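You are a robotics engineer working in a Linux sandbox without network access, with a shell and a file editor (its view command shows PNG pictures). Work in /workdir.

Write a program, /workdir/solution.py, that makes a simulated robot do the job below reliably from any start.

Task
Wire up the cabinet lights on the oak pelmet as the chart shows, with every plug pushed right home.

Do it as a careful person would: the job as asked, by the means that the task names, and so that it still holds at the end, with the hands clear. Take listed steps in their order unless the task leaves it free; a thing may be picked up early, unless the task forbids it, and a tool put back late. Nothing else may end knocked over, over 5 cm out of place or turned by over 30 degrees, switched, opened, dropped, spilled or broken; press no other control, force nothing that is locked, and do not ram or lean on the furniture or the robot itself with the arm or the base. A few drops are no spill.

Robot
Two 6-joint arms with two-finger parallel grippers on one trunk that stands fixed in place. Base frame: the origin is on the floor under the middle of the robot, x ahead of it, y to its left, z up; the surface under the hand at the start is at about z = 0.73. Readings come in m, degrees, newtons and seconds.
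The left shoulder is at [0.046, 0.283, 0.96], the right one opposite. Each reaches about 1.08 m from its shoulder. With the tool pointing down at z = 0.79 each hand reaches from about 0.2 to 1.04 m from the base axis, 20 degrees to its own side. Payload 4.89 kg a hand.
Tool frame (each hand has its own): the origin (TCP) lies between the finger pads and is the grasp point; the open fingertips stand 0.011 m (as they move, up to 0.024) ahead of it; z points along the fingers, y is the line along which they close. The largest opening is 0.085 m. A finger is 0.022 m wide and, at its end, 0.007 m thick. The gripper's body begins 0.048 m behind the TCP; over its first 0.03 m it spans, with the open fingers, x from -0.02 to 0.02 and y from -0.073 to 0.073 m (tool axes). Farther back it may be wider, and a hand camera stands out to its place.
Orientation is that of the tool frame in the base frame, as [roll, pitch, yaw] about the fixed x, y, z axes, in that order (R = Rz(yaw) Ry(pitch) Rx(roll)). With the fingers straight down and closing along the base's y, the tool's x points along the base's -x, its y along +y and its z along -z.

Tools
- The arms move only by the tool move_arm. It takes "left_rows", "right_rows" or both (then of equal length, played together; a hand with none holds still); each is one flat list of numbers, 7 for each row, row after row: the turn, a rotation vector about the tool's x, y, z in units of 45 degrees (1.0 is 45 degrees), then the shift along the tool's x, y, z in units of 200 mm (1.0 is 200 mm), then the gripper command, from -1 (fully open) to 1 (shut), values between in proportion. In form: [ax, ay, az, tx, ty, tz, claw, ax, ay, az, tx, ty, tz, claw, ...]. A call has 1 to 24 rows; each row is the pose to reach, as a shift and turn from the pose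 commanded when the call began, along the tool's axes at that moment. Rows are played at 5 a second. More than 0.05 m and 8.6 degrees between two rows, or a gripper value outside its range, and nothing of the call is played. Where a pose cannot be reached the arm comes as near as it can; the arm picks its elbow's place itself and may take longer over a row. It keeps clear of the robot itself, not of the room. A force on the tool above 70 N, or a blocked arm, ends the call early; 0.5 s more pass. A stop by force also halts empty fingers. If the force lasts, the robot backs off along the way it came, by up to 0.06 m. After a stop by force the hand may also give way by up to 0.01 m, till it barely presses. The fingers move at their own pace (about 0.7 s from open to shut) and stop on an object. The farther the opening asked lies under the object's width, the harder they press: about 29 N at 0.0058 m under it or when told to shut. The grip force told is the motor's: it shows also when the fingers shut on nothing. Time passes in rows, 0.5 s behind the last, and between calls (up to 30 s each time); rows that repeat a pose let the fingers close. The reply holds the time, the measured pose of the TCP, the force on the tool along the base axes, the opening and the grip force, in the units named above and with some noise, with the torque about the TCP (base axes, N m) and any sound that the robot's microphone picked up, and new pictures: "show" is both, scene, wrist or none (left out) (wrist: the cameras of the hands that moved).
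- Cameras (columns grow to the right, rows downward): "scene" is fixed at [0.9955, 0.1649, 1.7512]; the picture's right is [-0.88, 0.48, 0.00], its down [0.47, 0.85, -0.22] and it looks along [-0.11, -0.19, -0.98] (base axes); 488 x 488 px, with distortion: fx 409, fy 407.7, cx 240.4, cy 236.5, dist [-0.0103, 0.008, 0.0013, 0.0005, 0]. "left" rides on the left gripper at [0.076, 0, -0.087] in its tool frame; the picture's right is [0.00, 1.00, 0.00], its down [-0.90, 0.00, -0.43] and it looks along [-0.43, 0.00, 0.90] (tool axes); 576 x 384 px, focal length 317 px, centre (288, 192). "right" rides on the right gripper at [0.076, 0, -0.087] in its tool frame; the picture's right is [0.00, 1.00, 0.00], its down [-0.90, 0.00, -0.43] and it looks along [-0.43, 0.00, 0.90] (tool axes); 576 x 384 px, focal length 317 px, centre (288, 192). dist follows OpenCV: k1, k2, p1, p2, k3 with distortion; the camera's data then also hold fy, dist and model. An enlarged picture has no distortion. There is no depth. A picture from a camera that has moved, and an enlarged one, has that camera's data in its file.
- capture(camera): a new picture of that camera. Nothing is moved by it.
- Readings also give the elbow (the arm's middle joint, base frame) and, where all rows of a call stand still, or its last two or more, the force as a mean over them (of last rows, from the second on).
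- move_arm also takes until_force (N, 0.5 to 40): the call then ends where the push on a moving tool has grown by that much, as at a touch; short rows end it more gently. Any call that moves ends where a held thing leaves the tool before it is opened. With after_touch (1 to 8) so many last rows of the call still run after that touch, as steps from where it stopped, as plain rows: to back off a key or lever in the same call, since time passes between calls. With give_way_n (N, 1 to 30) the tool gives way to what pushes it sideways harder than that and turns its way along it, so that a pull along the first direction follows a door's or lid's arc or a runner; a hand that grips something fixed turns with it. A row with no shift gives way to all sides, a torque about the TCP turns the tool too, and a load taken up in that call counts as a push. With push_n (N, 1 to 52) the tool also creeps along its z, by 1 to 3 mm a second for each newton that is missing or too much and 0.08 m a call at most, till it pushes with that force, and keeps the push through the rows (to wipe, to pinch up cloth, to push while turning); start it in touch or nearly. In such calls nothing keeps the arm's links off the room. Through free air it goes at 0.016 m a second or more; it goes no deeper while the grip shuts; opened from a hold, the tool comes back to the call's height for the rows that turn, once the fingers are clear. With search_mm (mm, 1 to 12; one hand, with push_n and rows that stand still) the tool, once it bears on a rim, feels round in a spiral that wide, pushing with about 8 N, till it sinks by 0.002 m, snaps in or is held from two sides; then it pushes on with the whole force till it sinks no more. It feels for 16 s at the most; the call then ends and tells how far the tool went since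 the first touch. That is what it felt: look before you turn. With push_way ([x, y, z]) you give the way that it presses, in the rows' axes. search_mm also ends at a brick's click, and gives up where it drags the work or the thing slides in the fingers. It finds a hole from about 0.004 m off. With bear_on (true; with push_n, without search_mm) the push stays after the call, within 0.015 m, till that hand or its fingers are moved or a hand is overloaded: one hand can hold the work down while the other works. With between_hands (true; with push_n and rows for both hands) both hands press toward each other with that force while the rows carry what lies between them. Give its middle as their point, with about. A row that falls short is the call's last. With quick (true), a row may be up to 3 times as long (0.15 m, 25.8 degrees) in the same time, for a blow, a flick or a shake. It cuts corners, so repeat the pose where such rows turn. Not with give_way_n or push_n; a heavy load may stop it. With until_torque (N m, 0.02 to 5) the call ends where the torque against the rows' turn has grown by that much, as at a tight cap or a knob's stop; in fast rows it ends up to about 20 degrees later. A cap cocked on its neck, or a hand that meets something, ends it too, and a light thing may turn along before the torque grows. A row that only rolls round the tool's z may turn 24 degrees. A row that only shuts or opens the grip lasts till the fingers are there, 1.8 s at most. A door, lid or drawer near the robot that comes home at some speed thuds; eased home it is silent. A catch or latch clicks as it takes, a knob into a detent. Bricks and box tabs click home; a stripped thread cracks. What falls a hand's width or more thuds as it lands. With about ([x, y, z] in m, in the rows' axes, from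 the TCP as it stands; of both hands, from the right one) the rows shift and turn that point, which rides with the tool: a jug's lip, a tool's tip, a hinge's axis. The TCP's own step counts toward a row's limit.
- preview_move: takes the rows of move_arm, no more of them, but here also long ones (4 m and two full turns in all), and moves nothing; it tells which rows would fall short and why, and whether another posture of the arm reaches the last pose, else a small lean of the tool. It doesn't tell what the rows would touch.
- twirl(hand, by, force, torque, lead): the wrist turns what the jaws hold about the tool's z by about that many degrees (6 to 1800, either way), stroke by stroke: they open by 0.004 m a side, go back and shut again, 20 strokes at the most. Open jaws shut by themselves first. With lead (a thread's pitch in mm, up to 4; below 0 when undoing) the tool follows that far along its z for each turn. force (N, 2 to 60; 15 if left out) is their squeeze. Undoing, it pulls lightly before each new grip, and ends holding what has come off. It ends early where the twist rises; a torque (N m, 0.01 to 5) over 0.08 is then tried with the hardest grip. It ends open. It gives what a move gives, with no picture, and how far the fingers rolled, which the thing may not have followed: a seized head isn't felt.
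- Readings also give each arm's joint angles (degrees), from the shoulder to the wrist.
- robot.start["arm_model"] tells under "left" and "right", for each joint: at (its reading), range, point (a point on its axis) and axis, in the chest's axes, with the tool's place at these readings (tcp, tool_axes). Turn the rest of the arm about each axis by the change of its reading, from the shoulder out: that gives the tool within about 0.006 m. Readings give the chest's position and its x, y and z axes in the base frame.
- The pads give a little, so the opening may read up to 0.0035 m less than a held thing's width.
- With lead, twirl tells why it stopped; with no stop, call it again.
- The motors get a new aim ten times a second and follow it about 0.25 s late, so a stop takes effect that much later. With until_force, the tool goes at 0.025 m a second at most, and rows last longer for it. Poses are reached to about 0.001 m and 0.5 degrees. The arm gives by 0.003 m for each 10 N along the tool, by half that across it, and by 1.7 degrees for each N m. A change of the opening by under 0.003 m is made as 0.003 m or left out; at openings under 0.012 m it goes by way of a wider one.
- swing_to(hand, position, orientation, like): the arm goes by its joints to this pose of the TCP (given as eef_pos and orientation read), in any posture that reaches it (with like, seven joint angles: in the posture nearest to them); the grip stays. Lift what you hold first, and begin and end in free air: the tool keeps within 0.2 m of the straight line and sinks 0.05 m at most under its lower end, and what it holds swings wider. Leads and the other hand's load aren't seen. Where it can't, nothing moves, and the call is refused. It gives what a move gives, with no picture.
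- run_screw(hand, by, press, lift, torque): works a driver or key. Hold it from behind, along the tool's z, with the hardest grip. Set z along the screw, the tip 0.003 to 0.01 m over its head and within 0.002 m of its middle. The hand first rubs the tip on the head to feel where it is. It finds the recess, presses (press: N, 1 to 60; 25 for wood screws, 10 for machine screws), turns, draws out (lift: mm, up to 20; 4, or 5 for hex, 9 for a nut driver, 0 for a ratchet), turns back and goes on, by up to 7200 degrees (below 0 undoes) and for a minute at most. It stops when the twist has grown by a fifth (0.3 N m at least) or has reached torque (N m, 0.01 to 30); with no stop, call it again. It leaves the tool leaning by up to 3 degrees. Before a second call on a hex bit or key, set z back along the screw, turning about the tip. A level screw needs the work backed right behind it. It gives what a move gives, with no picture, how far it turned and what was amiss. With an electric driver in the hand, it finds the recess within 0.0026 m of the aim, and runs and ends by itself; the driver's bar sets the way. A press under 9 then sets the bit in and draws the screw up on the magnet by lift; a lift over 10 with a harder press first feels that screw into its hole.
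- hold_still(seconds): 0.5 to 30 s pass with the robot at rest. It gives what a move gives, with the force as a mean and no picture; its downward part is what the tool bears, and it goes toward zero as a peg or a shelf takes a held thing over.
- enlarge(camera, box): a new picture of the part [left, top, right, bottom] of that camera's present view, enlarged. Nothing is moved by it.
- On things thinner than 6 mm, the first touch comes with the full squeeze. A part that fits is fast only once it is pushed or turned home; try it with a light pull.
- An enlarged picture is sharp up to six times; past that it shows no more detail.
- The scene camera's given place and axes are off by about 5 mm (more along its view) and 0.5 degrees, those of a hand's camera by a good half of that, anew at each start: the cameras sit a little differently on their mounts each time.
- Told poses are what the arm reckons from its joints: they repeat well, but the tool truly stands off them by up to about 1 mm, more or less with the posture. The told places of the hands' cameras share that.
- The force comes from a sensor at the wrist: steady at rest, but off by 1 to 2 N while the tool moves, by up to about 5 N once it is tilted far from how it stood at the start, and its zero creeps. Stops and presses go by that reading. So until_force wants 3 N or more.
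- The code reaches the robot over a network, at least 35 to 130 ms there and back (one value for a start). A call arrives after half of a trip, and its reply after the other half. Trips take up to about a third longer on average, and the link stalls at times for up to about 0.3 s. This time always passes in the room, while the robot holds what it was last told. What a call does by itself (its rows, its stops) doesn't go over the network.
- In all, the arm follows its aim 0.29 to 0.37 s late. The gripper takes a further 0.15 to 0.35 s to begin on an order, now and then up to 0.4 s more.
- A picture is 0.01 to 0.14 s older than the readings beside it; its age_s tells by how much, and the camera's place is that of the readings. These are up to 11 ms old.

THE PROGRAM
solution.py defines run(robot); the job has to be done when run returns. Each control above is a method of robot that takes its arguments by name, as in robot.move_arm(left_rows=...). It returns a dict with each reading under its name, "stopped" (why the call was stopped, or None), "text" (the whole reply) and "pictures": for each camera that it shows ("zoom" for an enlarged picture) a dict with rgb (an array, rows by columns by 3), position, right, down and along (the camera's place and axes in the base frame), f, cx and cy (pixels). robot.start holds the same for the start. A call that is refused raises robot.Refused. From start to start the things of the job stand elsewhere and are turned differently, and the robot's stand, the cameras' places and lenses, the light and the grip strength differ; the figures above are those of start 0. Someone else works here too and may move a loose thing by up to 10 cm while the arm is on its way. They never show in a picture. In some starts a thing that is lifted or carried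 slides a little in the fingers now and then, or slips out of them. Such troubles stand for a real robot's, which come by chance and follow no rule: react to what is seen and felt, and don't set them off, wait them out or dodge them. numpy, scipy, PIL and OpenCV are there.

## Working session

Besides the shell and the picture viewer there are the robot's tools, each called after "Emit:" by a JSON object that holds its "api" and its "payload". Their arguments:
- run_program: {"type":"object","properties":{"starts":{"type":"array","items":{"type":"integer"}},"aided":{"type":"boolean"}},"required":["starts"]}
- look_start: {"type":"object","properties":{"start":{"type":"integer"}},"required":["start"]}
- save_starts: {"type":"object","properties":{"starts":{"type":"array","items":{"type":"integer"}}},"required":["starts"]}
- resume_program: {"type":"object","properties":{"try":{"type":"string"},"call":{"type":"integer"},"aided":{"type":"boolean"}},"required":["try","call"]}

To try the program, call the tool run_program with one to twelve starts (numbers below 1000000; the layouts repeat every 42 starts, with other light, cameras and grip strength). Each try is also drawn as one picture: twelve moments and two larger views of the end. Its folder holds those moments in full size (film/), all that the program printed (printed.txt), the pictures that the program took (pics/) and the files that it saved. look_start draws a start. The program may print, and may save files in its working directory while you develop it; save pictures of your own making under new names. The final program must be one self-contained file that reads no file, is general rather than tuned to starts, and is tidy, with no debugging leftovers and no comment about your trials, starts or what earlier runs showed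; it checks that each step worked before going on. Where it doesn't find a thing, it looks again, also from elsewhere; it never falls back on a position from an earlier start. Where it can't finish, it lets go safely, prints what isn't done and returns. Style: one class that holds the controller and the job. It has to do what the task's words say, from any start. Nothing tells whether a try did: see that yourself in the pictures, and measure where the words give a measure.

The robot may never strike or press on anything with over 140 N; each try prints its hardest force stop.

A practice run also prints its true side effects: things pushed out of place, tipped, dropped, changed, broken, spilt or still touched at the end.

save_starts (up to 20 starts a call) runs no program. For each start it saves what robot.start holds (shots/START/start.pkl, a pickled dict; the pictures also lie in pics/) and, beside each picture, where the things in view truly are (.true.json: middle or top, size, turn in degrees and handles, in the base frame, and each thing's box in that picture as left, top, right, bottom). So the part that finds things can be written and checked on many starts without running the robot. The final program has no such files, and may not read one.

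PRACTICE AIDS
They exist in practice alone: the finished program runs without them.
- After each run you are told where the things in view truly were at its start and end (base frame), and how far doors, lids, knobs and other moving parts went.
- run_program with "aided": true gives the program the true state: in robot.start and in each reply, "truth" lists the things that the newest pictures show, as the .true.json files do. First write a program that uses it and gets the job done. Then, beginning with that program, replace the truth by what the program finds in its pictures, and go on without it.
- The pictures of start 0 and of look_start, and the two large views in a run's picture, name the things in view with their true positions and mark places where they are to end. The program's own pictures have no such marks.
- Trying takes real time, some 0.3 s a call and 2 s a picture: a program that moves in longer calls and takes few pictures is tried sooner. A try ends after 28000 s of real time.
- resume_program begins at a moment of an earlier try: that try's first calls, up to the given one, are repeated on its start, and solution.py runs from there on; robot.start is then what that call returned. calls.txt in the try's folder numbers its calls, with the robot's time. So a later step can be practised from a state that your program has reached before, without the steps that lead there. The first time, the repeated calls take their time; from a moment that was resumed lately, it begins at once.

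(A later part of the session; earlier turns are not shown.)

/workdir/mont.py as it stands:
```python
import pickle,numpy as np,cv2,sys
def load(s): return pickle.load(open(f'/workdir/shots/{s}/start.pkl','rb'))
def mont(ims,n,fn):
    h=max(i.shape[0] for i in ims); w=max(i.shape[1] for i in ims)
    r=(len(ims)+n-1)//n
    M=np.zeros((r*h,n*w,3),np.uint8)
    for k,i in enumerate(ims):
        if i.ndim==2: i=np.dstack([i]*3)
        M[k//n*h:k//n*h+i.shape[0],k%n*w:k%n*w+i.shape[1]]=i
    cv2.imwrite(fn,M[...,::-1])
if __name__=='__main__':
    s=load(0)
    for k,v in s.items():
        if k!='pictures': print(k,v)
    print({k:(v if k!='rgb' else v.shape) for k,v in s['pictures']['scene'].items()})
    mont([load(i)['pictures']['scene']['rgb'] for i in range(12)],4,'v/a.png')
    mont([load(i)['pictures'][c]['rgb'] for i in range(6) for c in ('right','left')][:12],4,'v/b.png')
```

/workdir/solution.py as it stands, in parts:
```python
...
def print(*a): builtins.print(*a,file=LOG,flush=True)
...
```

View /workdir/v/a.png

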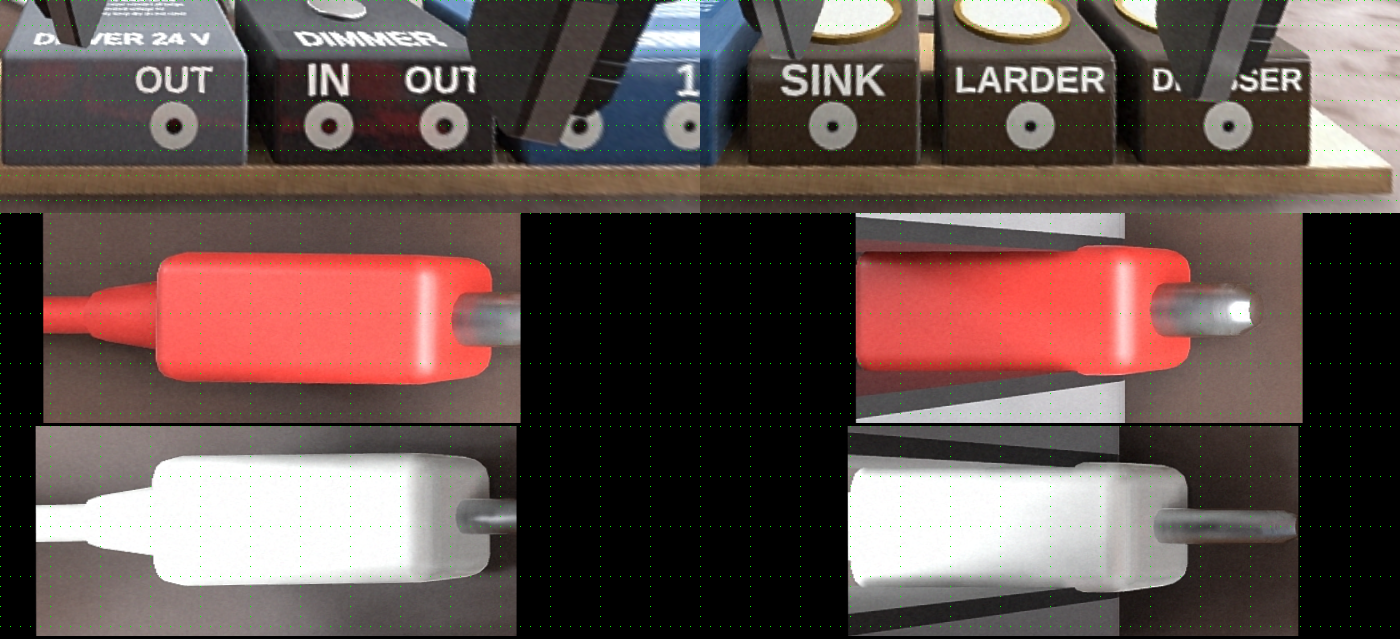

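```bash
cd /workdir; mkdir -p src; cat > src/00_head.py <<'E'
"""Wire up the cabinet lights: read the chart, then plug in each lead, one end after the other."""
import itertools
from types import SimpleNamespace as Record

import cv2
import numpy as np
from scipy import ndimage
from scipy.optimize import least_squares
from scipy.spatial import cKDTree
from scipy.spatial.transform import Rotation

HANDS = ("left", "right")
UP = np.array([0.0, 0.0, 1.0])
TABLE = 0.73  # about; measured once the sockets are found

# The hand (m).
FULL_OPENING = 0.085
FINGERTIP = 0.024  # ahead of the TCP when nearly shut
PAD = 0.011  # half a finger's width
CAMERA_PLACE = np.array([0.076, 0.0, -0.087])
CLEAR_SIGHT = np.array([-0.24, 0.0, 0.97])  # the middle of what the camera sees past the fingers
ARM_CLEARANCE = 0.078  # from a link's axis to the chart

# The parts (m).
SOCKETS = 10
SOCKET_HEIGHT = 0.030
RING_RADIUS = 0.0095
UNIT_HEIGHT = 0.060
LAMP_RADIUS = 0.023
LAMP_SETBACK = 0.032
CHART_HEIGHT = 0.305
BODY = np.array([0.013, 0.006, 0.006])  # half sizes of a plug's body; x runs toward the pin
BODY_ROUNDING = 0.0015
BOOT_LENGTH = 0.010
PIN_LENGTH = {"red": 0.010, "white": 0.014}
PIN_RADIUS = {"red": 0.0025, "white": 0.0016}
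CORD_LENGTH = {"red": 0.26, "white": 0.42}
CORD_RADIUS = 0.0018

PIXEL = 0.0005  # of rectified pictures (m)


def unit(v):
    return v / np.linalg.norm(v, axis=-1, keepdims=True)


def turn(vector):
    """The rotation matrix of a rotation vector."""
    return Rotation.from_rotvec(vector).as_matrix()


def swing(a, b):
    """The shortest rotation vector that takes direction a to direction b."""
    axis = np.cross(a, b)
    return axis * np.arctan2(np.linalg.norm(axis), a @ b) / (np.linalg.norm(axis) + 1e-12)


def heading(v):
    return np.arctan2(v[1], v[0])


def wrap(angle):
    return (angle + np.pi) % (2 * np.pi) - np.pi


def downward(yaw, pitch=0.0, roll=0.0):
    """Tool axes with the fingers down and x at this heading, then leant about its y and x."""
    return turn(yaw * UP) @ np.diag([1.0, -1.0, -1.0]) @ turn([roll, 0, 0]) @ turn([0, pitch, 0])


def project(view, points):
    local = (points - view.position) @ view.axes
    return local[..., :2] / np.maximum(local[..., 2:], 1e-3) * view.f + view.centre


def rays(view, pixels):
    flat = (pixels - view.centre) / view.f
    return unit(np.concatenate([flat, np.ones_like(flat[..., :1])], -1) @ view.axes.T)


def seen_at(view, points, height):
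    """Where the lines of sight through these points meet a level plane."""
    sight = points - view.position
    return view.position + sight * (height - view.position[2]) / sight[..., 2:]


def remounted(view, mount):
    """The view with its camera turned by mount[:3] and shifted by mount[3:]."""
    return Record(**{**vars(view), "position": view.position + view.axes @ mount[3:],
                     "axes": view.axes @ turn(mount[:3])})


def sample(image, pixels):
    return cv2.remap(image, pixels.astype(np.float32), None, cv2.INTER_LINEAR)


def sheet(origin, across, columns, along, rows, step=PIXEL):
    """A grid of points on a plane, to rectify a picture on."""
    a, b = np.meshgrid(np.arange(*columns, step), np.arange(*rows, step))
    return origin + a[..., None] * across + b[..., None] * along


def peaks(image, template, least):
    """Row, column and score of the places that look like the template, best first."""
    score = cv2.matchTemplate(image, template, cv2.TM_CCOEFF_NORMED)
    half = len(template) // 2
    found = np.argwhere((score > least) & (score == ndimage.maximum_filter(score, 2 * half)))
    return sorted(((i + half, j + half, score[i, j]) for i, j in found), key=lambda p: -p[2])


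def is_blue(rgb):
    return rgb[..., 2] > 1.25 * rgb[..., 0].astype(np.float32) + 10


def whiteness(rgb):
    return rgb[..., 1:].astype(np.float32).mean(-1)


def redness(rgb):
    r, g, b = np.moveaxis(rgb.astype(np.float32), -1, 0)
    return 255 * (r - g - np.maximum(g - b, 0)) / (r + g + 20)


E
cat > src/10_motion.py <<'E'
class Wiring:
    """The controller and the job. A step that can't be done raises RuntimeError."""

    def __init__(self, robot):
        self.robot = robot
        self.state = robot.start
        self.arms = {hand: self.measure_arm(hand) for hand in HANDS}
        self.opening = dict.fromkeys(HANDS, FULL_OPENING)
        self.mount = {hand: np.zeros(6) for hand in HANDS}  # how each camera truly sits
        self.parked = set()
        self.table = TABLE
        self.origin = self.along = self.out = None  # the pelmet: foot of the sockets' face, its axes
        self.ridge = None  # the chart's top edge: a point and a direction
        self.sockets = {}  # as each arm reckons them, from the driver to the last lamp
        self.seated = {}  # socket -> colour of the plug in it

    # ---------------------------------------------------------------- the arms

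    def measure_arm(self, hand):
        model = self.state["arm_model"][hand]
        points, normal = np.array(model["point"]), unit(np.array(model["axis"][1]))

        def length(a, b):
            return np.linalg.norm(np.cross(points[b] - points[a], normal))

        tool = np.linalg.norm(points[6] - model["tcp"]) + abs((points[5] - points[6]) @ model["axis"][6])
        return Record(base=points[0] + self.state["chest position"], offsets=(points - points[0]) @ normal,
                      upper=length(1, 3), fore=length(3, 4), tool=tool, limits=np.radians(model["range"]),
                      wrist=abs((points[6] - points[5]) @ model["axis"][5]))

    def posture(self, hand, position, axes):
        """The arm's links and angles at a pose of the tool; None if that is too far away."""
        arm = self.arms[hand]
        centre = position - arm.tool * axes[:, 2] - arm.base
        pan = heading(centre) - np.arcsin(arm.offsets[5] / max(np.hypot(*centre[:2]), 0.2))
        ahead, normal, _ = turn(pan * UP).T
        link = unit(np.cross(axes[:, 2], normal))
        wrist = centre - arm.wrist * link
        r, h = wrist @ ahead, wrist[2]
        cosine = (r * r + h * h - arm.upper ** 2 - arm.fore ** 2) / (2 * arm.upper * arm.fore)
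        if abs(cosine) > 1:
            return None
        bend = np.arccos(cosine)
        rise = np.arctan2(h, r) + np.arctan2(arm.fore * np.sin(bend), arm.upper + arm.fore * cosine)
        elbow = arm.upper * (np.cos(rise) * ahead + np.sin(rise) * UP)
        links = np.vstack([np.linspace(0, elbow, 30) + arm.offsets[1] * normal,
                           np.linspace(elbow, r * ahead + h * UP, 30)]) + arm.base
        return Record(pan=pan, bend=bend, links=links, twist=np.arctan2(-link @ axes[:, 1], -link @ axes[:, 0]))

    def reachable(self, hand, position, axes, spare=1.0):
        """Whether the arm gets there, clear of the chart and with some of its range to spare."""
        posture = self.posture(hand, position, axes)
        if posture is None or posture.bend < np.radians(10 + 8 * spare):
            return False
        if abs(posture.twist) > self.arms[hand].limits[6, 1] - np.radians(1 + 3 * spare):
            return False
        if self.ridge is None:
            return True
        gaps = np.linalg.norm(np.cross(posture.links - self.ridge[0], self.ridge[1]), axis=1)
        return gaps.min() > ARM_CLEARANCE - 0.008 * (1 - spare)

    def pose(self, hand):
        axes = Rotation.from_euler("xyz", self.state[hand + "_orientation"], degrees=True).as_matrix()
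        return np.array(self.state[hand + "_eef_pos"]), axes

    def force(self, hand):
        return np.array(self.state[hand + "_force"])

    def play(self, hand, poses, **options):
        """Run through these poses, one a row. Returns why the arm stopped early, or None."""
        self.parked.discard(hand)
        position, axes = self.pose(hand)
        claw = 1 - 2 * self.opening[hand] / FULL_OPENING
        for first in range(0, len(poses), 24):
            batch = poses[first:first + 24]
            rows = [[*Rotation.from_matrix(axes.T @ a).as_rotvec(degrees=True) / 45,
                     *axes.T @ (p - position) / 0.2, claw] for p, a in batch]
            self.state = self.robot.move_arm(**{hand + "_rows": np.ravel(rows).tolist()}, **options)
            if self.state["stopped"]:
                break
            position, axes = batch[-1]
        return self.state["stopped"]

    def line(self, hand, start, end, step):
        """Poses from start to end, turning the way that the wrist's range allows."""
        def split(position, axes):
            lean = swing(-UP, axes[:, 2])
            posture = self.posture(hand, position, axes)
            near = np.pi + (posture.pan + posture.twist if posture else 0)
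            return np.r_[position, lean, near + wrap(heading(turn(-lean) @ axes[:, 0]) - near)]

        a, b = split(*start), split(*end)
        count = int(max(np.linalg.norm((b - a)[:3]) / step, np.linalg.norm((b - a)[3:]) / np.radians(7.5))) + 1
        return [(x[:3], turn(x[3:6]) @ downward(x[6])) for x in np.linspace(a, b, count + 1)[1:]]

    def move(self, hand, *goals, step=0.045, rest=1, **options):
        """Go through the goals in straight lines. Only a stop that was asked for is returned."""
        stations = [self.pose(hand), *goals]
        poses = [pose for a, b in zip(stations, goals) for pose in self.line(hand, a, b, step)]
        if not all(self.reachable(hand, *pose, spare=0) for pose in poses[1:] + poses[-1:]):
            raise RuntimeError(f"the {hand} arm has no clear way")
        stopped = self.play(hand, poses + poses[-1:] * rest, **options)
        if stopped and not options:
            raise RuntimeError(stopped)
        return stopped

    def shift(self, hand, by, **options):
        position, axes = self.pose(hand)
        return self.move(hand, (position + by, axes), **options)

    def travel(self, hand, position, axes, rest=1):
        """Bring an empty hand to a pose, by way of a nearer place if the straight line is out of reach."""
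        start, end = self.pose(hand), (position, axes)
        middle = self.line(hand, start, end, 0.01)
        place, attitude = middle[len(middle) // 2]
        inward = unit((self.arms[hand].base - place) * [1, 1, 0])
        for detour in (0.0, 0.03, 0.06, 0.12):
            via = (place + detour * (inward + 0.3 * UP), attitude)
            way = self.line(hand, start, via, 0.02) + self.line(hand, via, end, 0.02)
            if all(self.reachable(hand, *pose, spare=0.2) for pose in way):
                break
        self.move(hand, via, end, rest=rest)

    def set_fingers(self, hand, opening):
        self.opening[hand] = opening
        self.play(hand, [self.pose(hand)] * 2)
        return self.state[hand + "_opening"]

    def park(self, hand):
        if hand not in self.parked:
            if self.pose(hand)[0][2] < self.table + 0.12:
                self.shift(hand, 0.08 * UP, rest=0)
            side = np.sign(self.arms[hand].base[1])
            self.travel(hand, np.array([0.45, 0.47 * side, self.table + 0.40]), downward(np.pi), rest=0)
            self.parked.add(hand)

    def use(self, hand):
        """Make room for this hand."""
        self.park(HANDS[hand == "left"])

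    def hands_for(self, point):
        """Both hands, the nearer one first."""
        return sorted(HANDS, key=lambda hand: np.linalg.norm(self.arms[hand].base - point))

    # ---------------------------------------------------------------- the cameras

    def picture(self, hand, box=None):
        reply = self.robot.enlarge(camera=hand, box=box) if box else self.robot.capture(camera=hand)
        shot = next(iter(reply["pictures"].values()))
        axes = Rotation.from_matrix(np.transpose([shot["right"], shot["down"], shot["along"]])).as_matrix()
        view = Record(rgb=np.asarray(shot["rgb"], np.uint8), position=np.array(shot["position"]), axes=axes,
                      f=shot["f"], centre=np.array([shot["cx"], shot["cy"]]) - 0.5)
        return remounted(view, self.mount[hand])

    def mosaic(self, hand, zoom, rows):
        """The upper rows of the hand camera's view, put together from enlarged pictures."""
        height, width = (size // zoom for size in np.shape(self.robot.start["pictures"][hand]["rgb"])[:2])
        tiles = [[self.picture(hand, [j * width, i * height, (j + 1) * width, (i + 1) * height])
                  for j in range(zoom)] for i in range(rows)]
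        rgb = np.vstack([np.hstack([tile.rgb for tile in row]) for row in tiles])
        return Record(**{**vars(tiles[0][0]), "rgb": rgb})

    @staticmethod
    def vantage(eye, target, yaw=np.pi):
        """The tool's pose that puts its camera at eye, with target in clear sight."""
        axes = downward(yaw)
        axes = turn(swing(axes @ CLEAR_SIGHT, unit(target - eye))) @ axes
        return eye - axes @ CAMERA_PLACE, axes

    def look_from(self, hand, poses):
        """Go to the first of these poses that the arm reaches; False if there is none."""
        for pose in poses:
            if self.reachable(hand, *pose, spare=1.5):
                self.use(hand)
                self.opening[hand] = FULL_OPENING
                self.travel(hand, *pose, rest=2)
                return True
        return False

    def spot(self, along, out, up=0.0):
        """A point given along the pelmet, out from its face and up from the table."""
        return self.origin + along * self.along + out * self.out + up * UP

E
cat > src/20_pelmet.py <<'E'
    # ---------------------------------------------------------------- the pelmet and its chart

    def find_pelmet(self):
        for x, y, hand in itertools.product((0.66, 0.5, 0.82), (0.12, 0.3), HANDS):
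            target = np.array([x, y * np.sign(self.arms[hand].base[1]), self.table])
            eye = np.array([min(x, 0.62), target[1], self.table + 0.52])
            if self.look_from(hand, [self.vantage(eye, target)]) and self.spot_lamps(self.picture(hand), target):
                return
        raise RuntimeError("the pelmet was not found")

    def spot_lamps(self, view, middle):
        """Set the pelmet's frame from three bright discs in line with the blue distributor."""
        step = 0.001
        grid = sheet(middle + (UNIT_HEIGHT + 0.002) * UP, np.eye(3)[0], (-0.4, 0.4), np.eye(3)[1], (-0.5, 0.5), step)
        rgb = sample(view.rgb, project(view, grid))
        disc = (np.hypot(*np.mgrid[-30:31, -30:31]) * step < LAMP_RADIUS).astype(np.float32)
        discs = [grid[i, j] for i, j, _ in peaks(rgb[..., 2].astype(np.float32), disc, 0.75)[:6]]
        for first, second, third in itertools.permutations(discs, 3):
            pitch = (third - first) / 2
            if np.linalg.norm(first + pitch - second) > 0.005 or not 0.06 < np.linalg.norm(pitch) < 0.11:
                continue
            along = unit(pitch)
            out = np.cross(along, UP)
            blue = grid[is_blue(rgb)] - first
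            blue = blue[(abs(blue @ out) < LAMP_SETBACK) & (abs(blue @ along + 0.15) < 0.12)]
            if len(blue) * step ** 2 > 0.005:
                self.along, self.out = along, out
                self.origin = first + np.mean(np.percentile(blue @ along, [3, 97])) * along + LAMP_SETBACK * out
                self.origin[2] = self.table
                return True
        return False

    def rings(self, view):
        """The middles of the pale rings round the sockets, as seen on the pelmet's face."""
        grid = sheet(self.spot(0, 0, SOCKET_HEIGHT), self.along, (-0.4, 0.4), UP, (-0.03, 0.03))
        grey = view.rgb.min(2).astype(np.float32)
        radius = np.hypot(*np.mgrid[-23:24, -23:24]) * PIXEL
        template = cv2.GaussianBlur(((radius < RING_RADIUS) & (radius > 0.0028)).astype(np.float32), (0, 0), 1.2)
        angle = np.linspace(0, 2 * np.pi, 48, endpoint=False)
        shape = np.c_[np.cos(angle), np.sin(angle), np.ones(48), np.cos(2 * angle), np.sin(2 * angle)]
        plane = np.array([self.along, UP])
        radii = RING_RADIUS + np.linspace(-0.0025, 0.0025, 101)
        spokes = (shape[:, :2] @ plane)[:, None] * radii[:, None]
        found = []
        for i, j, _ in peaks(sample(grey, project(view, grid)), template, 0.72):
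            middle = grid[i, j]
            for _ in range(2):
                slope = ndimage.gaussian_filter1d(sample(grey, project(view, middle + spokes)), 6, order=1)
                edge = 1000 * (radii[slope.argmin(1)] - RING_RADIUS)
                fit = least_squares(lambda x: shape @ x - edge, np.zeros(5), loss="cauchy", f_scale=0.15)
                middle = middle + fit.x[:2] @ plane / 1000
            if np.percentile(abs(fit.fun), 80) < 0.35 and abs(fit.x[2]) < 1.0:
                found.append(middle)
        return found

    def sight_sockets(self, hand, distance):
        """Look at this hand's part of the pelmet with the wrist turned many ways."""
        side = np.sign((self.arms[hand].base - self.origin) @ self.along)
        plans = []
        for along, degrees in ((0.2, -30), (0.0, -35), (0.1, -90), (0.1, 90), (0.0, 35), (0.2, 30)):
            yaw = heading(self.out) + np.radians(degrees)
            target = self.spot(0.02 + side * along, 0, SOCKET_HEIGHT)
            aside = 0.25 * (downward(yaw)[:, 0] @ self.along) * self.along
            poses = [self.vantage(target + distance * unit(out * self.out + UP + aside), target, yaw + change)
                     for change in (0, 0.3 * np.sign(degrees), 0.6 * np.sign(degrees)) for out in (1.0, 0.8, 0.6)]
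            plans += [pose for pose in poses if self.reachable(hand, *pose, spare=1.5)][:1]
        sightings = []
        for pose in sorted(plans, key=lambda pose: self.posture(hand, *pose).twist):
            self.look_from(hand, [pose])
            view = self.picture(hand)
            sightings += [Record(view=view, point=point, pixel=project(view, point)) for point in self.rings(view)]
        return sightings

    def adjust(self, sightings):
        """Find the camera's mounting and the sockets together. Returns those that are well fixed."""
        sightings = sorted(sightings, key=lambda s: s.point @ self.along)
        points = np.array([s.point for s in sightings])
        labels = np.r_[0, np.cumsum(np.diff(points @ self.along) > 0.014)]
        guess = np.array([np.median(points[labels == k], 0) for k in range(labels[-1] + 1)])

        def misfit(x):  # x in mrad and mm
            places = guess + x[6:].reshape(-1, 3) / 1000
            errors = [project(remounted(s.view, x[:6] / 1000), places[k]) - s.pixel for s, k in zip(sightings, labels)]
            return np.r_[np.ravel(errors) / 0.25, x[:3] / 6, x[3:6] / 4, x[6:] / 30]

        fit = least_squares(misfit, np.zeros(6 + guess.size), loss="soft_l1")
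        doubt = np.sqrt(np.diag(np.linalg.inv(fit.jac.T @ fit.jac)))[6:].reshape(-1, 3).max(1)
        return fit.x[:6] / 1000, (guess + fit.x[6:].reshape(-1, 3) / 1000)[doubt < 1.5]

    def find_sockets(self):
        sightings = {hand: [] for hand in HANDS}
        for distance in (0.23, 0.26):
            for hand in sorted(HANDS, key=lambda hand: hand in self.parked):
                sightings[hand] += self.sight_sockets(hand, distance)
            if min(map(len, sightings.values())) < 12:
                continue
            mounts, places = zip(*(self.adjust(sightings[hand]) for hand in HANDS))
            if self.merge_sockets(*places):
                self.mount = dict(zip(HANDS, mounts))
                return
        raise RuntimeError("the sockets were not found")

    def merge_sockets(self, left, right):
        """Give each arm the whole row, filling in from the other what it didn't see."""
        shared = np.linalg.norm(left[:, None] - right, axis=2) < 0.008
        if not shared.any() or len(left) + len(right) - shared.sum() != SOCKETS:
            return False
        offset = np.median((left[:, None] - right)[shared], 0)
        rows = np.vstack([left, right[~shared.any(0)] + offset]), np.vstack([right, left[~shared.any(1)] - offset])
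        self.sockets = {hand: row[np.argsort(row @ self.along)] for hand, row in zip(HANDS, rows)}
        row = self.sockets["left"] - offset / 2
        self.along = unit((row[-3:] - row[:3]).sum(0) * [1, 1, 0])
        self.out = np.cross(self.along, UP)
        self.origin = row.mean(0) + (self.origin - row.mean(0)) @ self.along * self.along - SOCKET_HEIGHT * UP
        self.table = self.origin[2]
        return True

E
cat > dev_head.py <<'E'

import pickle, time, builtins, traceback
LOG = open('out.txt', 'w')
np.set_printoptions(suppress=True, linewidth=200, precision=4, legacy='1.25')
def dbg(*a): builtins.print(*a, file=LOG, flush=True)
E
cat > e4.py <<'E'
class Dev(Wiring):
    pics=[]
    def picture(s,hand,box=None):
        v=super().picture(hand,box)
        if not box: s.pics.append(('pic',hand,v))
        return v
    def adjust(s,si):
        r=super().adjust(si); dbg(len(si),r[0]*1e3,len(r[1]),(r[1]*1e3).round(1).T); return r
def run(robot):
    w=Dev(robot)
    try:
        w.find_pelmet(); dbg(w.origin,w.along,w.state['time'])
        target=w.spot(.03,-.24,.13); hand=[h for h in HANDS if h not in w.parked][0]
        side=np.sign((w.arms[hand].base-w.origin)@w.along)
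        for a in (.14,.0):
            dbg(w.look_from(hand,[w.vantage(w.spot(.03+side*a,d,h),target) for d,h in ((-.02,.47),(-.08,.5),(.06,.42),(-.14,.5))]))
            w.pics.append(('chart',hand,w.mosaic(hand,2,2)))
        w.ridge=(w.spot(0,-.31,.265),w.along)
        w.find_sockets(); dbg(w.origin,w.along,w.state['time'])
        for a in (-.2,.14):
            hand=w.hands_for(w.spot(a*3,0))[0]
            dbg(w.look_from(hand,[w.vantage(w.spot(a,d,h),w.spot(a,.17)) for d,h in ((.14,.52),(.1,.5),(.06,.48),(.02,.46))]))
            w.pics.append(('survey',hand,w.mosaic(hand,3,3)))
    except Exception: dbg(traceback.format_exc())
    pickle.dump((w.pics,{k:v for k,v in vars(w).items() if k not in('robot','state')}),open('log.pkl','wb'))
E
cat src/*.py dev_head.py e4.py > solution.py
```

```text
(no output)
```

Emit:
{"api": "run_program", "payload": {"starts": [4,36,6]}}

```text
start 4: the program ran to its end; ended at 116 s after 64 calls; force stops 0; side effects: none; picture: runs/007_start4/film.png
truly, at the start (base frame, m): red supply lead middle [0.967, -0.252, 0.733]; red supply plug middle [0.977, -0.157, 0.736], turned 105.0 degrees; red supply plug middle [0.935, -0.163, 0.736], turned 84.0 degrees; red supply lead middle [0.713, -0.274, 0.733]; red supply plug middle [0.779, -0.205, 0.736], turned 67.0 degrees; red supply plug middle [0.743, -0.183, 0.736], turned 46.0 degrees; white lamp lead middle [0.794, -0.067, 0.736]; white lamp plug middle [0.749, 0.042, 0.736], turned 115.0 degrees; white lamp plug middle [0.707, 0.038, 0.736], turned 118.0 degrees; white lamp lead middle [0.895, 0.164, 0.732]; white lamp plug middle [0.88, 0.031, 0.736], turned 81.0 degrees; white lamp plug middle [0.84, 0.042, 0.736], turned 76.0 degrees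; white lamp lead middle [0.758, 0.068, 0.732]; white lamp plug middle [0.796, -0.063, 0.736], turned -124.0 degrees; white lamp plug middle [0.754, -0.065, 0.736], turned -49.0 degrees; wiring chart middle [0.429, -0.081, 0.863], turned 88.0 degrees
truly, at the end (base frame, m): red supply lead middle [0.967, -0.252, 0.733]; red supply plug middle [0.977, -0.157, 0.736], turned 105.0 degrees; red supply plug middle [0.935, -0.163, 0.736], turned 84.0 degrees; red supply lead middle [0.713, -0.274, 0.733]; red supply plug middle [0.779, -0.205, 0.736], turned 67.0 degrees; red supply plug middle [0.743, -0.183, 0.736], turned 46.0 degrees; white lamp lead middle [0.794, -0.067, 0.736]; white lamp plug middle [0.749, 0.042, 0.736], turned 115.0 degrees; white lamp plug middle [0.707, 0.038, 0.736], turned 118.0 degrees; white lamp lead middle [0.895, 0.164, 0.732]; white lamp plug middle [0.88, 0.031, 0.736], turned 81.0 degrees; white lamp plug middle [0.84, 0.042, 0.736], turned 76.0 degrees; white lamp lead middle [0.758, 0.068, 0.732]; white lamp plug middle [0.796, -0.063, 0.736], turned -124.0 degrees; white lamp plug middle [0.754, -0.065, 0.736], turned -49.0 degrees; wiring chart middle [0.429, -0.081, 0.863], turned 88.0 degrees

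start 36: the program ran to its end; ended at 80 s after 68 calls; force stops 0; side effects: none; picture: runs/007_start36/film.png
truly, at the start (base frame, m): red supply lead middle [0.446, 0.286, 0.733]; red supply plug middle [0.472, 0.194, 0.736], turned -155.0 degrees; red supply plug middle [0.509, 0.215, 0.736], turned -61.0 degrees; red supply lead middle [0.626, 0.222, 0.733]; red supply plug middle [0.612, 0.127, 0.736], turned -78.0 degrees; red supply plug middle [0.654, 0.131, 0.736], turned -99.0 degrees; white lamp lead middle [0.509, 0.175, 0.732]; white lamp plug middle [0.489, 0.042, 0.736], turned -70.0 degrees; white lamp plug middle [0.531, 0.043, 0.736], turned -91.0 degrees; white lamp lead middle [0.639, -0.252, 0.734]; white lamp plug middle [0.547, -0.156, 0.736], turned -60.0 degrees; white lamp plug middle [0.582, -0.128, 0.736], turned -54.0 degrees; white lamp lead middle [0.617, -0.233, 0.732]; white lamp plug middle [0.639, -0.1, 0.736], turned 82.0 degrees; white lamp plug middle [0.679, -0.113, 0.736], turned -73.0 degrees
truly, at the end (base frame, m): red supply lead middle [0.446, 0.286, 0.733]; red supply plug middle [0.472, 0.194, 0.736], turned -155.0 degrees; red supply plug middle [0.509, 0.215, 0.736], turned -61.0 degrees; red supply lead middle [0.626, 0.222, 0.733]; red supply plug middle [0.612, 0.127, 0.736], turned -78.0 degrees; red supply plug middle [0.654, 0.131, 0.736], turned -99.0 degrees; white lamp lead middle [0.509, 0.175, 0.732]; white lamp plug middle [0.489, 0.042, 0.736], turned -70.0 degrees; white lamp plug middle [0.531, 0.043, 0.736], turned -91.0 degrees; white lamp lead middle [0.639, -0.252, 0.734]; white lamp plug middle [0.547, -0.156, 0.736], turned -60.0 degrees; white lamp plug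 middle [0.582, -0.128, 0.736], turned -54.0 degrees; white lamp lead middle [0.617, -0.233, 0.732]; white lamp plug middle [0.639, -0.1, 0.736], turned 82.0 degrees; white lamp plug middle [0.679, -0.113, 0.736], turned -73.0 degrees

start 6: the program ran to its end; ended at 120 s after 68 calls; force stops 0; side effects: none; picture: runs/007_start6/film.png
truly, at the start (base frame, m): red supply lead middle [0.923, -0.248, 0.733]; red supply plug middle [0.905, -0.155, 0.736], turned 122.0 degrees; red supply plug middle [0.867, -0.172, 0.736], turned 101.0 degrees; red supply lead middle [0.77, -0.147, 0.733]; red supply plug middle [0.787, -0.053, 0.736], turned 99.0 degrees; red supply plug middle [0.745, -0.055, 0.736], turned 79.0 degrees; white lamp lead middle [0.78, -0.089, 0.733]; white lamp plug middle [0.809, 0.039, 0.736], turned 54.0 degrees; white lamp plug middle [0.767, 0.046, 0.736], turned 92.0 degrees; white lamp lead middle [0.813, 0.324, 0.732]; white lamp plug middle [0.81, 0.189, 0.736], turned 86.0 degrees; white lamp plug middle [0.769, 0.196, 0.736], turned 81.0 degrees; white lamp lead middle [0.642, 0.076, 0.732]; white lamp plug middle [0.693, -0.035, 0.736], turned 111.0 degrees; white lamp plug middle [0.659, -0.06, 0.736], turned 178.0 degrees; wiring chart middle [0.4, -0.023, 0.863], turned 92.0 degrees
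truly, at the end (base frame, m): red supply lead middle [0.923, -0.248, 0.733]; red supply plug middle [0.905, -0.155, 0.736], turned 122.0 degrees; red supply plug middle [0.867, -0.172, 0.736], turned 101.0 degrees; red supply lead middle [0.77, -0.147, 0.733]; red supply plug middle [0.787, -0.053, 0.736], turned 99.0 degrees; red supply plug middle [0.745, -0.055, 0.736], turned 79.0 degrees; white lamp lead middle [0.78, -0.089, 0.733]; white lamp plug middle [0.809, 0.039, 0.736], turned 54.0 degrees; white lamp plug middle [0.767, 0.046, 0.736], turned 92.0 degrees; white lamp lead middle [0.813, 0.324, 0.732]; white lamp plug middle [0.81, 0.189, 0.736], turned 86.0 degrees; white lamp plug middle [0.769, 0.196, 0.736], turned 81.0 degrees; white lamp lead middle [0.642, 0.076, 0.732]; white lamp plug middle [0.693, -0.035, 0.736], turned 111.0 degrees; white lamp plug middle [0.659, -0.06, 0.736], turned 178.0 degrees; wiring chart middle [0.4, -0.023, 0.863], turned 92.0 degrees
```

```bash
cd /workdir; for D in $(ls -d runs/*|tail -3); do echo $D; cat $D/out.txt; done
```

```text
runs/007_start36
[0.734 0.02  0.73 ] [ 0. -1.  0.] 22.4
True
True
34 [ 1.6513 -0.8913 -0.5456  0.3789  1.6311 11.5847] 8 [[ 733.7  734.1  734.1  734.4  734.5  734.5  734.6  734.6]
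 [ 259.8  198.   152.1   98.2   54.1   10.   -34.1 -103.1]
 [ 761.1  760.8  760.8  760.6  760.6  760.6  760.5  760.5]]
32 [0.0231 1.0065 0.587  2.899  1.7349 2.615 ] 7 [[ 735.6  735.5  735.4  735.4  735.2  735.3  735.5]
 [  98.1   53.9    9.9  -34.1 -103.  -181.9 -260.9]
 [ 758.8  758.9  759.   759.   759.1  759.   758.8]]
[0.7348 0.02   0.7299] [ 0.0013 -1.     -0.    ] 67.0
True
True
runs/007_start4
[ 0.6638 -0.0773  0.73  ] [-0.0063  1.      0.    ] 4.3
True
True
24 [-0.0905 -0.3811  3.1097  0.0491 -0.3533  0.1167] 0 []
37 [ 1.7416  2.0638  2.0494 -0.7636  1.769   0.6559] 8 [[ 664.3  664.3  664.3  664.3  664.3  664.4  664.5  665. ]
 [-310.6 -248.6 -202.5 -148.5 -104.4  -60.4  -16.4   52.2]
 [ 759.2  759.2  759.2  759.2  759.2  759.2  759.2  759.7]]
48 [-2.0417  0.4214 -0.3436  0.0129 -2.1205  2.9216] 0 []
68 [ 0.9151  2.7107  1.9423 -1.0474  2.4233 -1.3722] 8 [[ 665.7  665.7  665.6  665.6  665.6  665.6  665.6  665.7]
 [-310.4 -248.4 -202.4 -148.5 -104.4  -60.3  -16.3   52.6]
 [ 761.2  761.2  761.2  761.1  761.   761.   761.1  761.1]]
Traceback (most recent call last):
  File "solution.py", line 447, in run
    w.find_sockets(); dbg(w.origin,w.along,w.state['time'])
    ~~~~~~~~~~~~~~^^
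  File "solution.py", line 407, in find_sockets
    raise RuntimeError("the sockets were not found")
RuntimeError: the sockets were not found

runs/007_start6
[ 0.6102 -0.0336  0.73  ] [0.0064 1.     0.    ] 4.0
True
True
27 [1.5546 7.5129 3.1178 1.4386 2.0075 0.7953] 7 [[614.9 615.2 615.1 614.9 614.8 614.  614.1]
 [-97.4 -53.3  -9.4  34.4 103.4 182.3 261.6]
 [760.3 760.4 760.5 760.3 760.1 759.4 759.4]]
24 [-0.1111 -4.5539 -1.8439 -0.1281  2.4092  3.8868] 4 [[615.  615.1 615.  614.9]
 [-98.4 -54.3 -10.2  33.8]
 [759.7 759.7 759.7 759.6]]
54 [4.6892 5.7607 2.8853 1.7829 2.6325 1.1835] 8 [[ 615.   614.5  614.5  614.6  614.7  614.6  614.5  614.2]
 [-150.7  -97.4  -53.3   -9.4   34.5  103.4  182.4  261.5]
 [ 760.5  759.9  759.8  760.   760.   760.   760.   759.6]]
53 [ 0.3167 -4.4735 -2.3814 -0.0609  2.184   4.5711] 7 [[ 613.8  614.3  614.4  614.4  614.3  614.4  614.5]
 [-260.4 -152.1  -98.4  -54.2  -10.1   33.9  102.9]
 [ 758.4  758.9  759.   758.9  758.9  758.8  758.9]]
Traceback (most recent call last):
  File "solution.py", line 447, in run
    w.find_sockets(); dbg(w.origin,w.along,w.state['time'])
    ~~~~~~~~~~~~~~^^
  File "solution.py", line 407, in find_sockets
    raise RuntimeError("the sockets were not found")
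RuntimeError: the sockets were not found
```

```bash
cd /workdir; python3 -c "
from mont import *
P,_=pickle.load(open('runs/007_start6/log.pkl','rb'))
ims=[cv2.resize(v.rgb,(345,230),interpolation=cv2.INTER_AREA) for t,h,v in P[:15]]
mont(ims,5,'v/a.png'); print([h for t,h,v in P])
P,_=pickle.load(open('runs/007_start4/log.pkl','rb')); print([h for t,h,v in P])
"
```

```text
['left', 'left', 'left', 'left', 'left', 'left', 'left', 'left', 'left', 'right', 'right', 'right', 'right', 'right', 'right', 'right', 'right', 'right', 'right', 'right', 'right', 'left', 'left', 'left', 'left', 'left', 'left']
['left', 'left', 'left', 'left', 'left', 'left', 'left', 'left', 'right', 'right', 'right', 'right', 'right', 'right', 'right', 'right', 'right', 'right', 'right', 'right', 'left', 'left', 'left', 'left', 'left']
```

View /workdir/v/a.png

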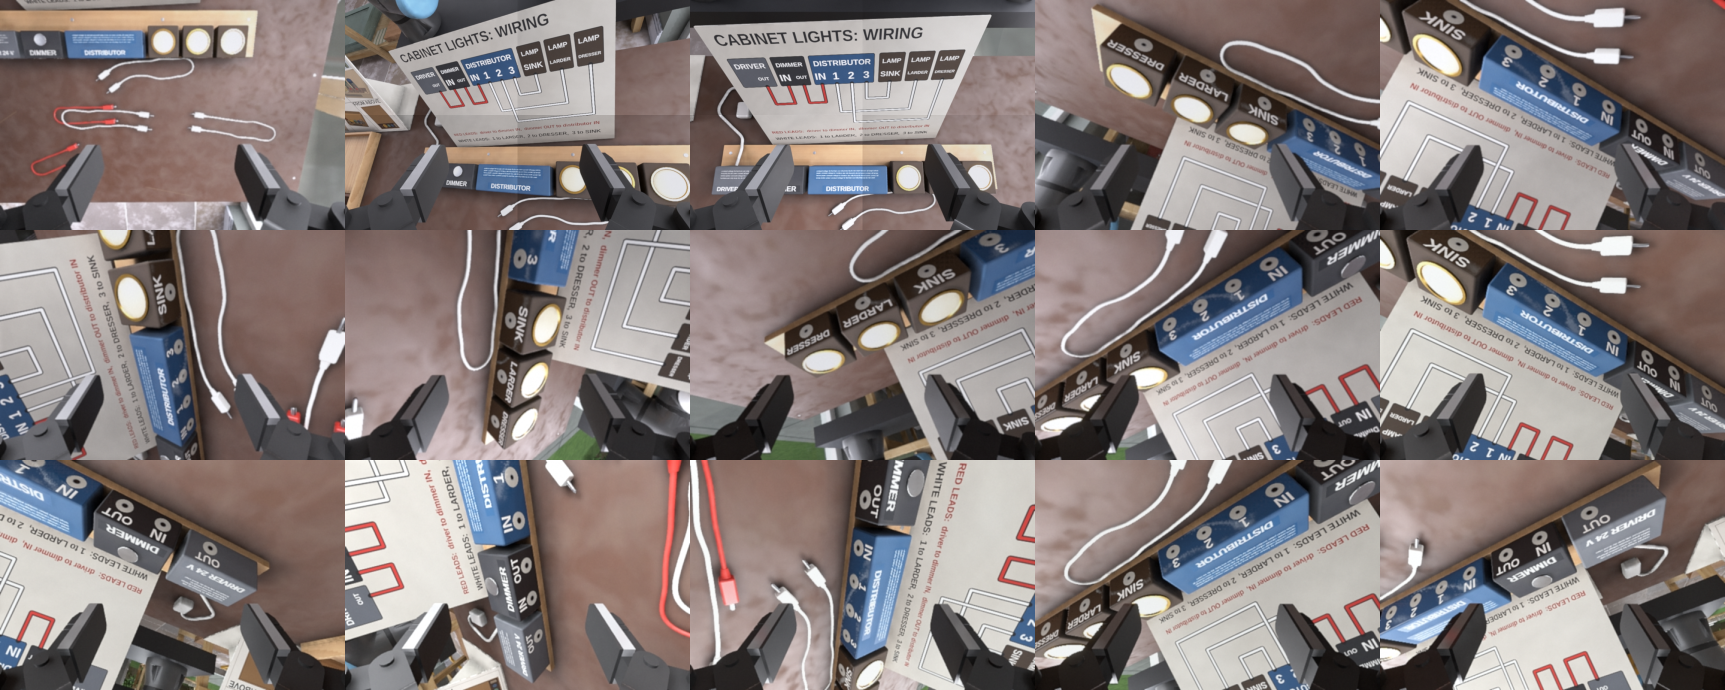

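```bash
cd /workdir; cat > ed.py <<'E'
import re,glob
def sub(old,new,cnt=1):
    hits=[f for f in glob.glob('/workdir/src/*.py') if old in open(f).read()]
    assert len(hits)==1,(hits,old)
    s=open(hits[0]).read(); assert cnt==0 or s.count(old)==cnt,(s.count(old),old)
    open(hits[0],'w').write(s.replace(old,new))
def func(new,name=None):
    name=name or re.search(r'def (\w+)\(',new).group(1)
    for f in glob.glob('/workdir/src/*.py'):
        s=open(f).read(); m=re.search(r'^( *)def %s\(.*\n(?:\1 +.*\n|\n(?=\n*\1 ))*'%name,s,re.M)
        if m:
            new=new.strip('\n')
            open(f,'w').write(s[:m.start()]+(new+'\n' if new else '')+s[m.end()+(0 if new else 1):]); return
    raise KeyError(name)
E
python3 - <<'E'
from ed import *
func('''
    def mosaic(self, hand, zoom, rows, top=0):
        """A band across the hand camera's view, put together from enlarged pictures."""
        whole = self.picture(hand).rgb
        height, width = whole.shape[0] // zoom, whole.shape[1] // zoom
        tiles = []
        for y, x in itertools.product(range(top, top + rows * height, height), range(0, zoom * width, width)):
            tile = self.picture(hand, [x, y, x + width, y + height])
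            small = cv2.resize(tile.rgb, (width, height), interpolation=cv2.INTER_AREA)
            gain = np.median((whole[y:y + height, x:x + width] + 1.0) / (small + 1.0), (0, 1))
            tile.rgb = np.clip(tile.rgb * gain, 0, 255).astype(np.uint8)  # each has its own exposure
            tiles.append(tile)
        rgb = np.vstack([np.hstack([tile.rgb for tile in tiles[i:i + zoom]]) for i in range(0, len(tiles), zoom)])
        return Record(**{**vars(tiles[0]), "rgb": rgb})
''')
func('''
    def sight_sockets(self, hand, distance):
        """Look at this hand's part of the pelmet from many sides, with the wrist turned many ways."""
        side = np.sign((self.arms[hand].base - self.origin) @ self.along)
        plans = []
        for along, degrees in ((0.19, -35), (0.0, -45), (0.08, -95), (0.08, 95), (0.0, 45), (0.19, 35)):
            yaw = heading(self.out) + np.radians(degrees)
            target = self.spot(0.03 + side * along, 0, SOCKET_HEIGHT)
            aside = (downward(yaw)[:, 0] @ self.along) * self.along * (0.3 if along > 0.1 else 0.85)
            poses = [self.vantage(target + distance * unit(out * self.out + UP + share * aside), target,
                                  yaw + change * np.sign(degrees))
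                     for change in (0, 0.3, 0.6) for share in (1, 0.5, 0) for out in (1.1, 0.9, 0.7)]
            plans += [pose for pose in poses if self.reachable(hand, *pose, spare=1.5)][:1]
        sightings = []
        for pose in sorted(plans, key=lambda pose: self.posture(hand, *pose).twist):
            self.look_from(hand, [pose])
            view = self.mosaic(hand, 2, 1, top=32)
            sightings += [Record(view=view, point=point, pixel=project(view, point)) for point in self.rings(view)]
        return sightings
''')
func('''
    def adjust(self, sightings):
        """Find the camera's mounting together with the straight row of sockets that it saw."""
        sightings = sorted(sightings, key=lambda s: s.point @ self.along)
        stations = np.array([(s.point - self.origin) @ self.along for s in sightings])
        labels = np.r_[0, np.cumsum(np.diff(stations) > 0.016)]
        guess = ndimage.median(stations, labels, np.unique(labels))

        def row(x):
            along = (guess + x[10:])[:, None]
            return self.spot(along, x[6] + x[7] * along, SOCKET_HEIGHT + x[8] + x[9] * along)

        def misfit(x):  # x in mrad and mm
            places = row(x / 1000)
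            errors = [project(remounted(s.view, x[:6] / 1000), places[k]) - s.pixel for s, k in zip(sightings, labels)]
            return np.r_[np.ravel(errors) / 0.4, x[:6] / [5, 5, 5, 3, 3, 7]]

        fit = least_squares(misfit, np.zeros(10 + len(guess)), loss="soft_l1")
        agreeing = abs(fit.fun[:-6]).reshape(-1, 2).max(1) < 6
        return fit.x[:6] / 1000, row(fit.x / 1000)[np.unique(labels[agreeing])]
''')
E
cat > e4.py <<'E'
_ls=least_squares
def least_squares(f,x0,**k):
    r=_ls(f,x0,**k)
    if len(x0)>12: dbg('rms',r.fun.std().round(2),'sd',np.sqrt(np.diag(np.linalg.inv(r.jac.T@r.jac)))[:10].round(2))
    return r
class Dev(Wiring):
    pics=[]
    def rings(s,v):
        r=super().rings(v); dbg(' ',len(r),v.axes[:,2].round(2)); return r
    def adjust(s,si):
        r=super().adjust(si); dbg(len(si),r[0]*1e3,len(r[1]),(r[1]*1e3).round(1)[[0,-1]].ravel()); return r
def run(robot):
    w=Dev(robot)
    try:
        w.find_pelmet(); dbg(w.origin,w.along,w.state['time'])
        target=w.spot(.03,-.24,.13); hand=[h for h in HANDS if h not in w.parked][0]
        side=np.sign((w.arms[hand].base-w.origin)@w.along)
        for a in (.12,.0):
            w.look_from(hand,[w.vantage(w.spot(.03+side*a,d,h),target) for d,h in ((.03,.47),(-.02,.47),(-.08,.5),(.06,.42),(-.14,.5))])
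            w.pics.append(('chart',hand,w.picture(hand,[96,0,480,256])))
        w.ridge=(w.spot(0,-.31,.265),w.along)
        w.find_sockets(); dbg(w.origin,w.along,w.state['time'])
        for a in (-.2,.14):
            hand=w.hands_for(w.spot(a*3,0))[0]
            w.look_from(hand,[w.vantage(w.spot(a,d,h),w.spot(a,.17)) for d,h in ((.14,.52),(.1,.5),(.06,.48),(.02,.46))])
            w.pics.append(('survey',hand,w.mosaic(hand,3,3)))
    except Exception: dbg(traceback.format_exc())
    pickle.dump((w.pics,{k:v for k,v in vars(w).items() if k not in('robot','state')}),open('log.pkl','wb'))
E
cat src/*.py dev_head.py e4.py > solution.py
```

```text
(no output)
```

Emit:
{"api": "run_program", "payload": {"starts": [4,36,6]}}

```text
start 4: the program ran to its end; ended at 73 s after 81 calls; force stops 0; side effects: none; picture: runs/008_start4/film.png
truly, at the start (base frame, m): red supply lead middle [0.967, -0.252, 0.733]; red supply plug middle [0.977, -0.157, 0.736], turned 105.0 degrees; red supply plug middle [0.935, -0.163, 0.736], turned 84.0 degrees; red supply lead middle [0.713, -0.274, 0.733]; red supply plug middle [0.779, -0.205, 0.736], turned 67.0 degrees; red supply plug middle [0.743, -0.183, 0.736], turned 46.0 degrees; white lamp lead middle [0.794, -0.067, 0.736]; white lamp plug middle [0.749, 0.042, 0.736], turned 115.0 degrees; white lamp plug middle [0.707, 0.038, 0.736], turned 118.0 degrees; white lamp lead middle [0.895, 0.164, 0.732]; white lamp plug middle [0.88, 0.031, 0.736], turned 81.0 degrees; white lamp plug middle [0.84, 0.042, 0.736], turned 76.0 degrees; white lamp lead middle [0.758, 0.068, 0.732]; white lamp plug middle [0.796, -0.063, 0.736], turned -124.0 degrees; white lamp plug middle [0.754, -0.065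, 0.736], turned -49.0 degrees; wiring chart middle [0.429, -0.081, 0.863], turned 88.0 degrees
truly, at the end (base frame, m): red supply lead middle [0.967, -0.252, 0.733]; red supply plug middle [0.977, -0.157, 0.736], turned 105.0 degrees; red supply plug middle [0.935, -0.163, 0.736], turned 84.0 degrees; red supply lead middle [0.713, -0.274, 0.733]; red supply plug middle [0.779, -0.205, 0.736], turned 67.0 degrees; red supply plug middle [0.743, -0.183, 0.736], turned 46.0 degrees; white lamp lead middle [0.794, -0.067, 0.736]; white lamp plug middle [0.749, 0.042, 0.736], turned 115.0 degrees; white lamp plug middle [0.707, 0.038, 0.736], turned 118.0 degrees; white lamp lead middle [0.895, 0.164, 0.732]; white lamp plug middle [0.88, 0.031, 0.736], turned 81.0 degrees; white lamp plug middle [0.84, 0.042, 0.736], turned 76.0 degrees; white lamp lead middle [0.758, 0.068, 0.732]; white lamp plug middle [0.796, -0.063, 0.736], turned -124.0 degrees; white lamp plug middle [0.754, -0.065, 0.736], turned -49.0 degrees; care leaflet middle [0.396, -0.71, 0.863], turned 90.0 degrees

start 36: the program ran to its end; ended at 106 s after 109 calls; force stops 0; side effects: none; picture: runs/008_start36/film.png
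truly, at the start (base frame, m): red supply lead middle [0.446, 0.286, 0.733]; red supply plug middle [0.472, 0.194, 0.736], turned -155.0 degrees; red supply plug middle [0.509, 0.215, 0.736], turned -61.0 degrees; red supply lead middle [0.626, 0.222, 0.733]; red supply plug middle [0.612, 0.127, 0.736], turned -78.0 degrees; red supply plug middle [0.654, 0.131, 0.736], turned -99.0 degrees; white lamp lead middle [0.509, 0.175, 0.732]; white lamp plug middle [0.489, 0.042, 0.736], turned -70.0 degrees; white lamp plug middle [0.531, 0.043, 0.736], turned -91.0 degrees; white lamp lead middle [0.639, -0.252, 0.734]; white lamp plug middle [0.547, -0.156, 0.736], turned -60.0 degrees; white lamp plug middle [0.582, -0.128, 0.736], turned -54.0 degrees; white lamp lead middle [0.617, -0.233, 0.732]; white lamp plug middle [0.639, -0.1, 0.736], turned 82.0 degrees; white lamp plug middle [0.679, -0.113, 0.736], turned -73.0 degrees
truly, at the end (base frame, m): red supply lead middle [0.446, 0.286, 0.733]; red supply plug middle [0.472, 0.194, 0.736], turned -155.0 degrees; red supply plug middle [0.509, 0.215, 0.736], turned -61.0 degrees; red supply lead middle [0.626, 0.222, 0.733]; red supply plug middle [0.612, 0.127, 0.736], turned -78.0 degrees; red supply plug middle [0.654, 0.131, 0.736], turned -99.0 degrees; white lamp lead middle [0.509, 0.175, 0.732]; white lamp plug middle [0.489, 0.042, 0.736], turned -70.0 degrees; white lamp plug middle [0.531, 0.043, 0.736], turned -91.0 degrees; white lamp lead middle [0.639, -0.252, 0.734]; white lamp plug middle [0.547, -0.156, 0.736], turned -60.0 degrees; white lamp plug middle [0.582, -0.128, 0.736], turned -54.0 degrees; white lamp lead middle [0.617, -0.233, 0.732]; white lamp plug middle [0.639, -0.1,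 0.736], turned 82.0 degrees; white lamp plug middle [0.679, -0.113, 0.736], turned -73.0 degrees; wiring chart middle [0.975, 0.064, 0.863], turned -91.0 degrees

start 6: the program ran to its end; ended at 76 s after 81 calls; force stops 0; side effects: none; picture: runs/008_start6/film.png
truly, at the start (base frame, m): red supply lead middle [0.923, -0.248, 0.733]; red supply plug middle [0.905, -0.155, 0.736], turned 122.0 degrees; red supply plug middle [0.867, -0.172, 0.736], turned 101.0 degrees; red supply lead middle [0.77, -0.147, 0.733]; red supply plug middle [0.787, -0.053, 0.736], turned 99.0 degrees; red supply plug middle [0.745, -0.055, 0.736], turned 79.0 degrees; white lamp lead middle [0.78, -0.089, 0.733]; white lamp plug middle [0.809, 0.039, 0.736], turned 54.0 degrees; white lamp plug middle [0.767, 0.046, 0.736], turned 92.0 degrees; white lamp lead middle [0.813, 0.324, 0.732]; white lamp plug middle [0.81, 0.189, 0.736], turned 86.0 degrees; white lamp plug middle [0.769, 0.196, 0.736], turned 81.0 degrees; white lamp lead middle [0.642, 0.076, 0.732]; white lamp plug middle [0.693, -0.035, 0.736], turned 111.0 degrees; white lamp plug middle [0.659, -0.06, 0.736], turned 178.0 degrees; wiring chart middle [0.4, -0.023, 0.863], turned 92.0 degrees
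truly, at the end (base frame, m): red supply lead middle [0.923, -0.248, 0.733]; red supply plug middle [0.905, -0.155, 0.736], turned 122.0 degrees; red supply plug middle [0.867, -0.172, 0.736], turned 101.0 degrees; red supply lead middle [0.77, -0.147, 0.733]; red supply plug middle [0.787, -0.053, 0.736], turned 99.0 degrees; red supply plug middle [0.745, -0.055, 0.736], turned 79.0 degrees; white lamp lead middle [0.78, -0.089, 0.733]; white lamp plug middle [0.809, 0.039, 0.736], turned 54.0 degrees; white lamp plug middle [0.767, 0.046, 0.736], turned 92.0 degrees; white lamp lead middle [0.813, 0.324, 0.732]; white lamp plug middle [0.81, 0.189, 0.736], turned 86.0 degrees; white lamp plug middle [0.769, 0.196, 0.736], turned 81.0 degrees; white lamp lead middle [0.642, 0.076, 0.732]; white lamp plug middle [0.693, -0.035, 0.736], turned 111.0 degrees; white lamp plug middle [0.659, -0.06, 0.736], turned 178.0 degrees; care leaflet middle [0.346, -0.66, 0.863], turned 90.0 degrees
```

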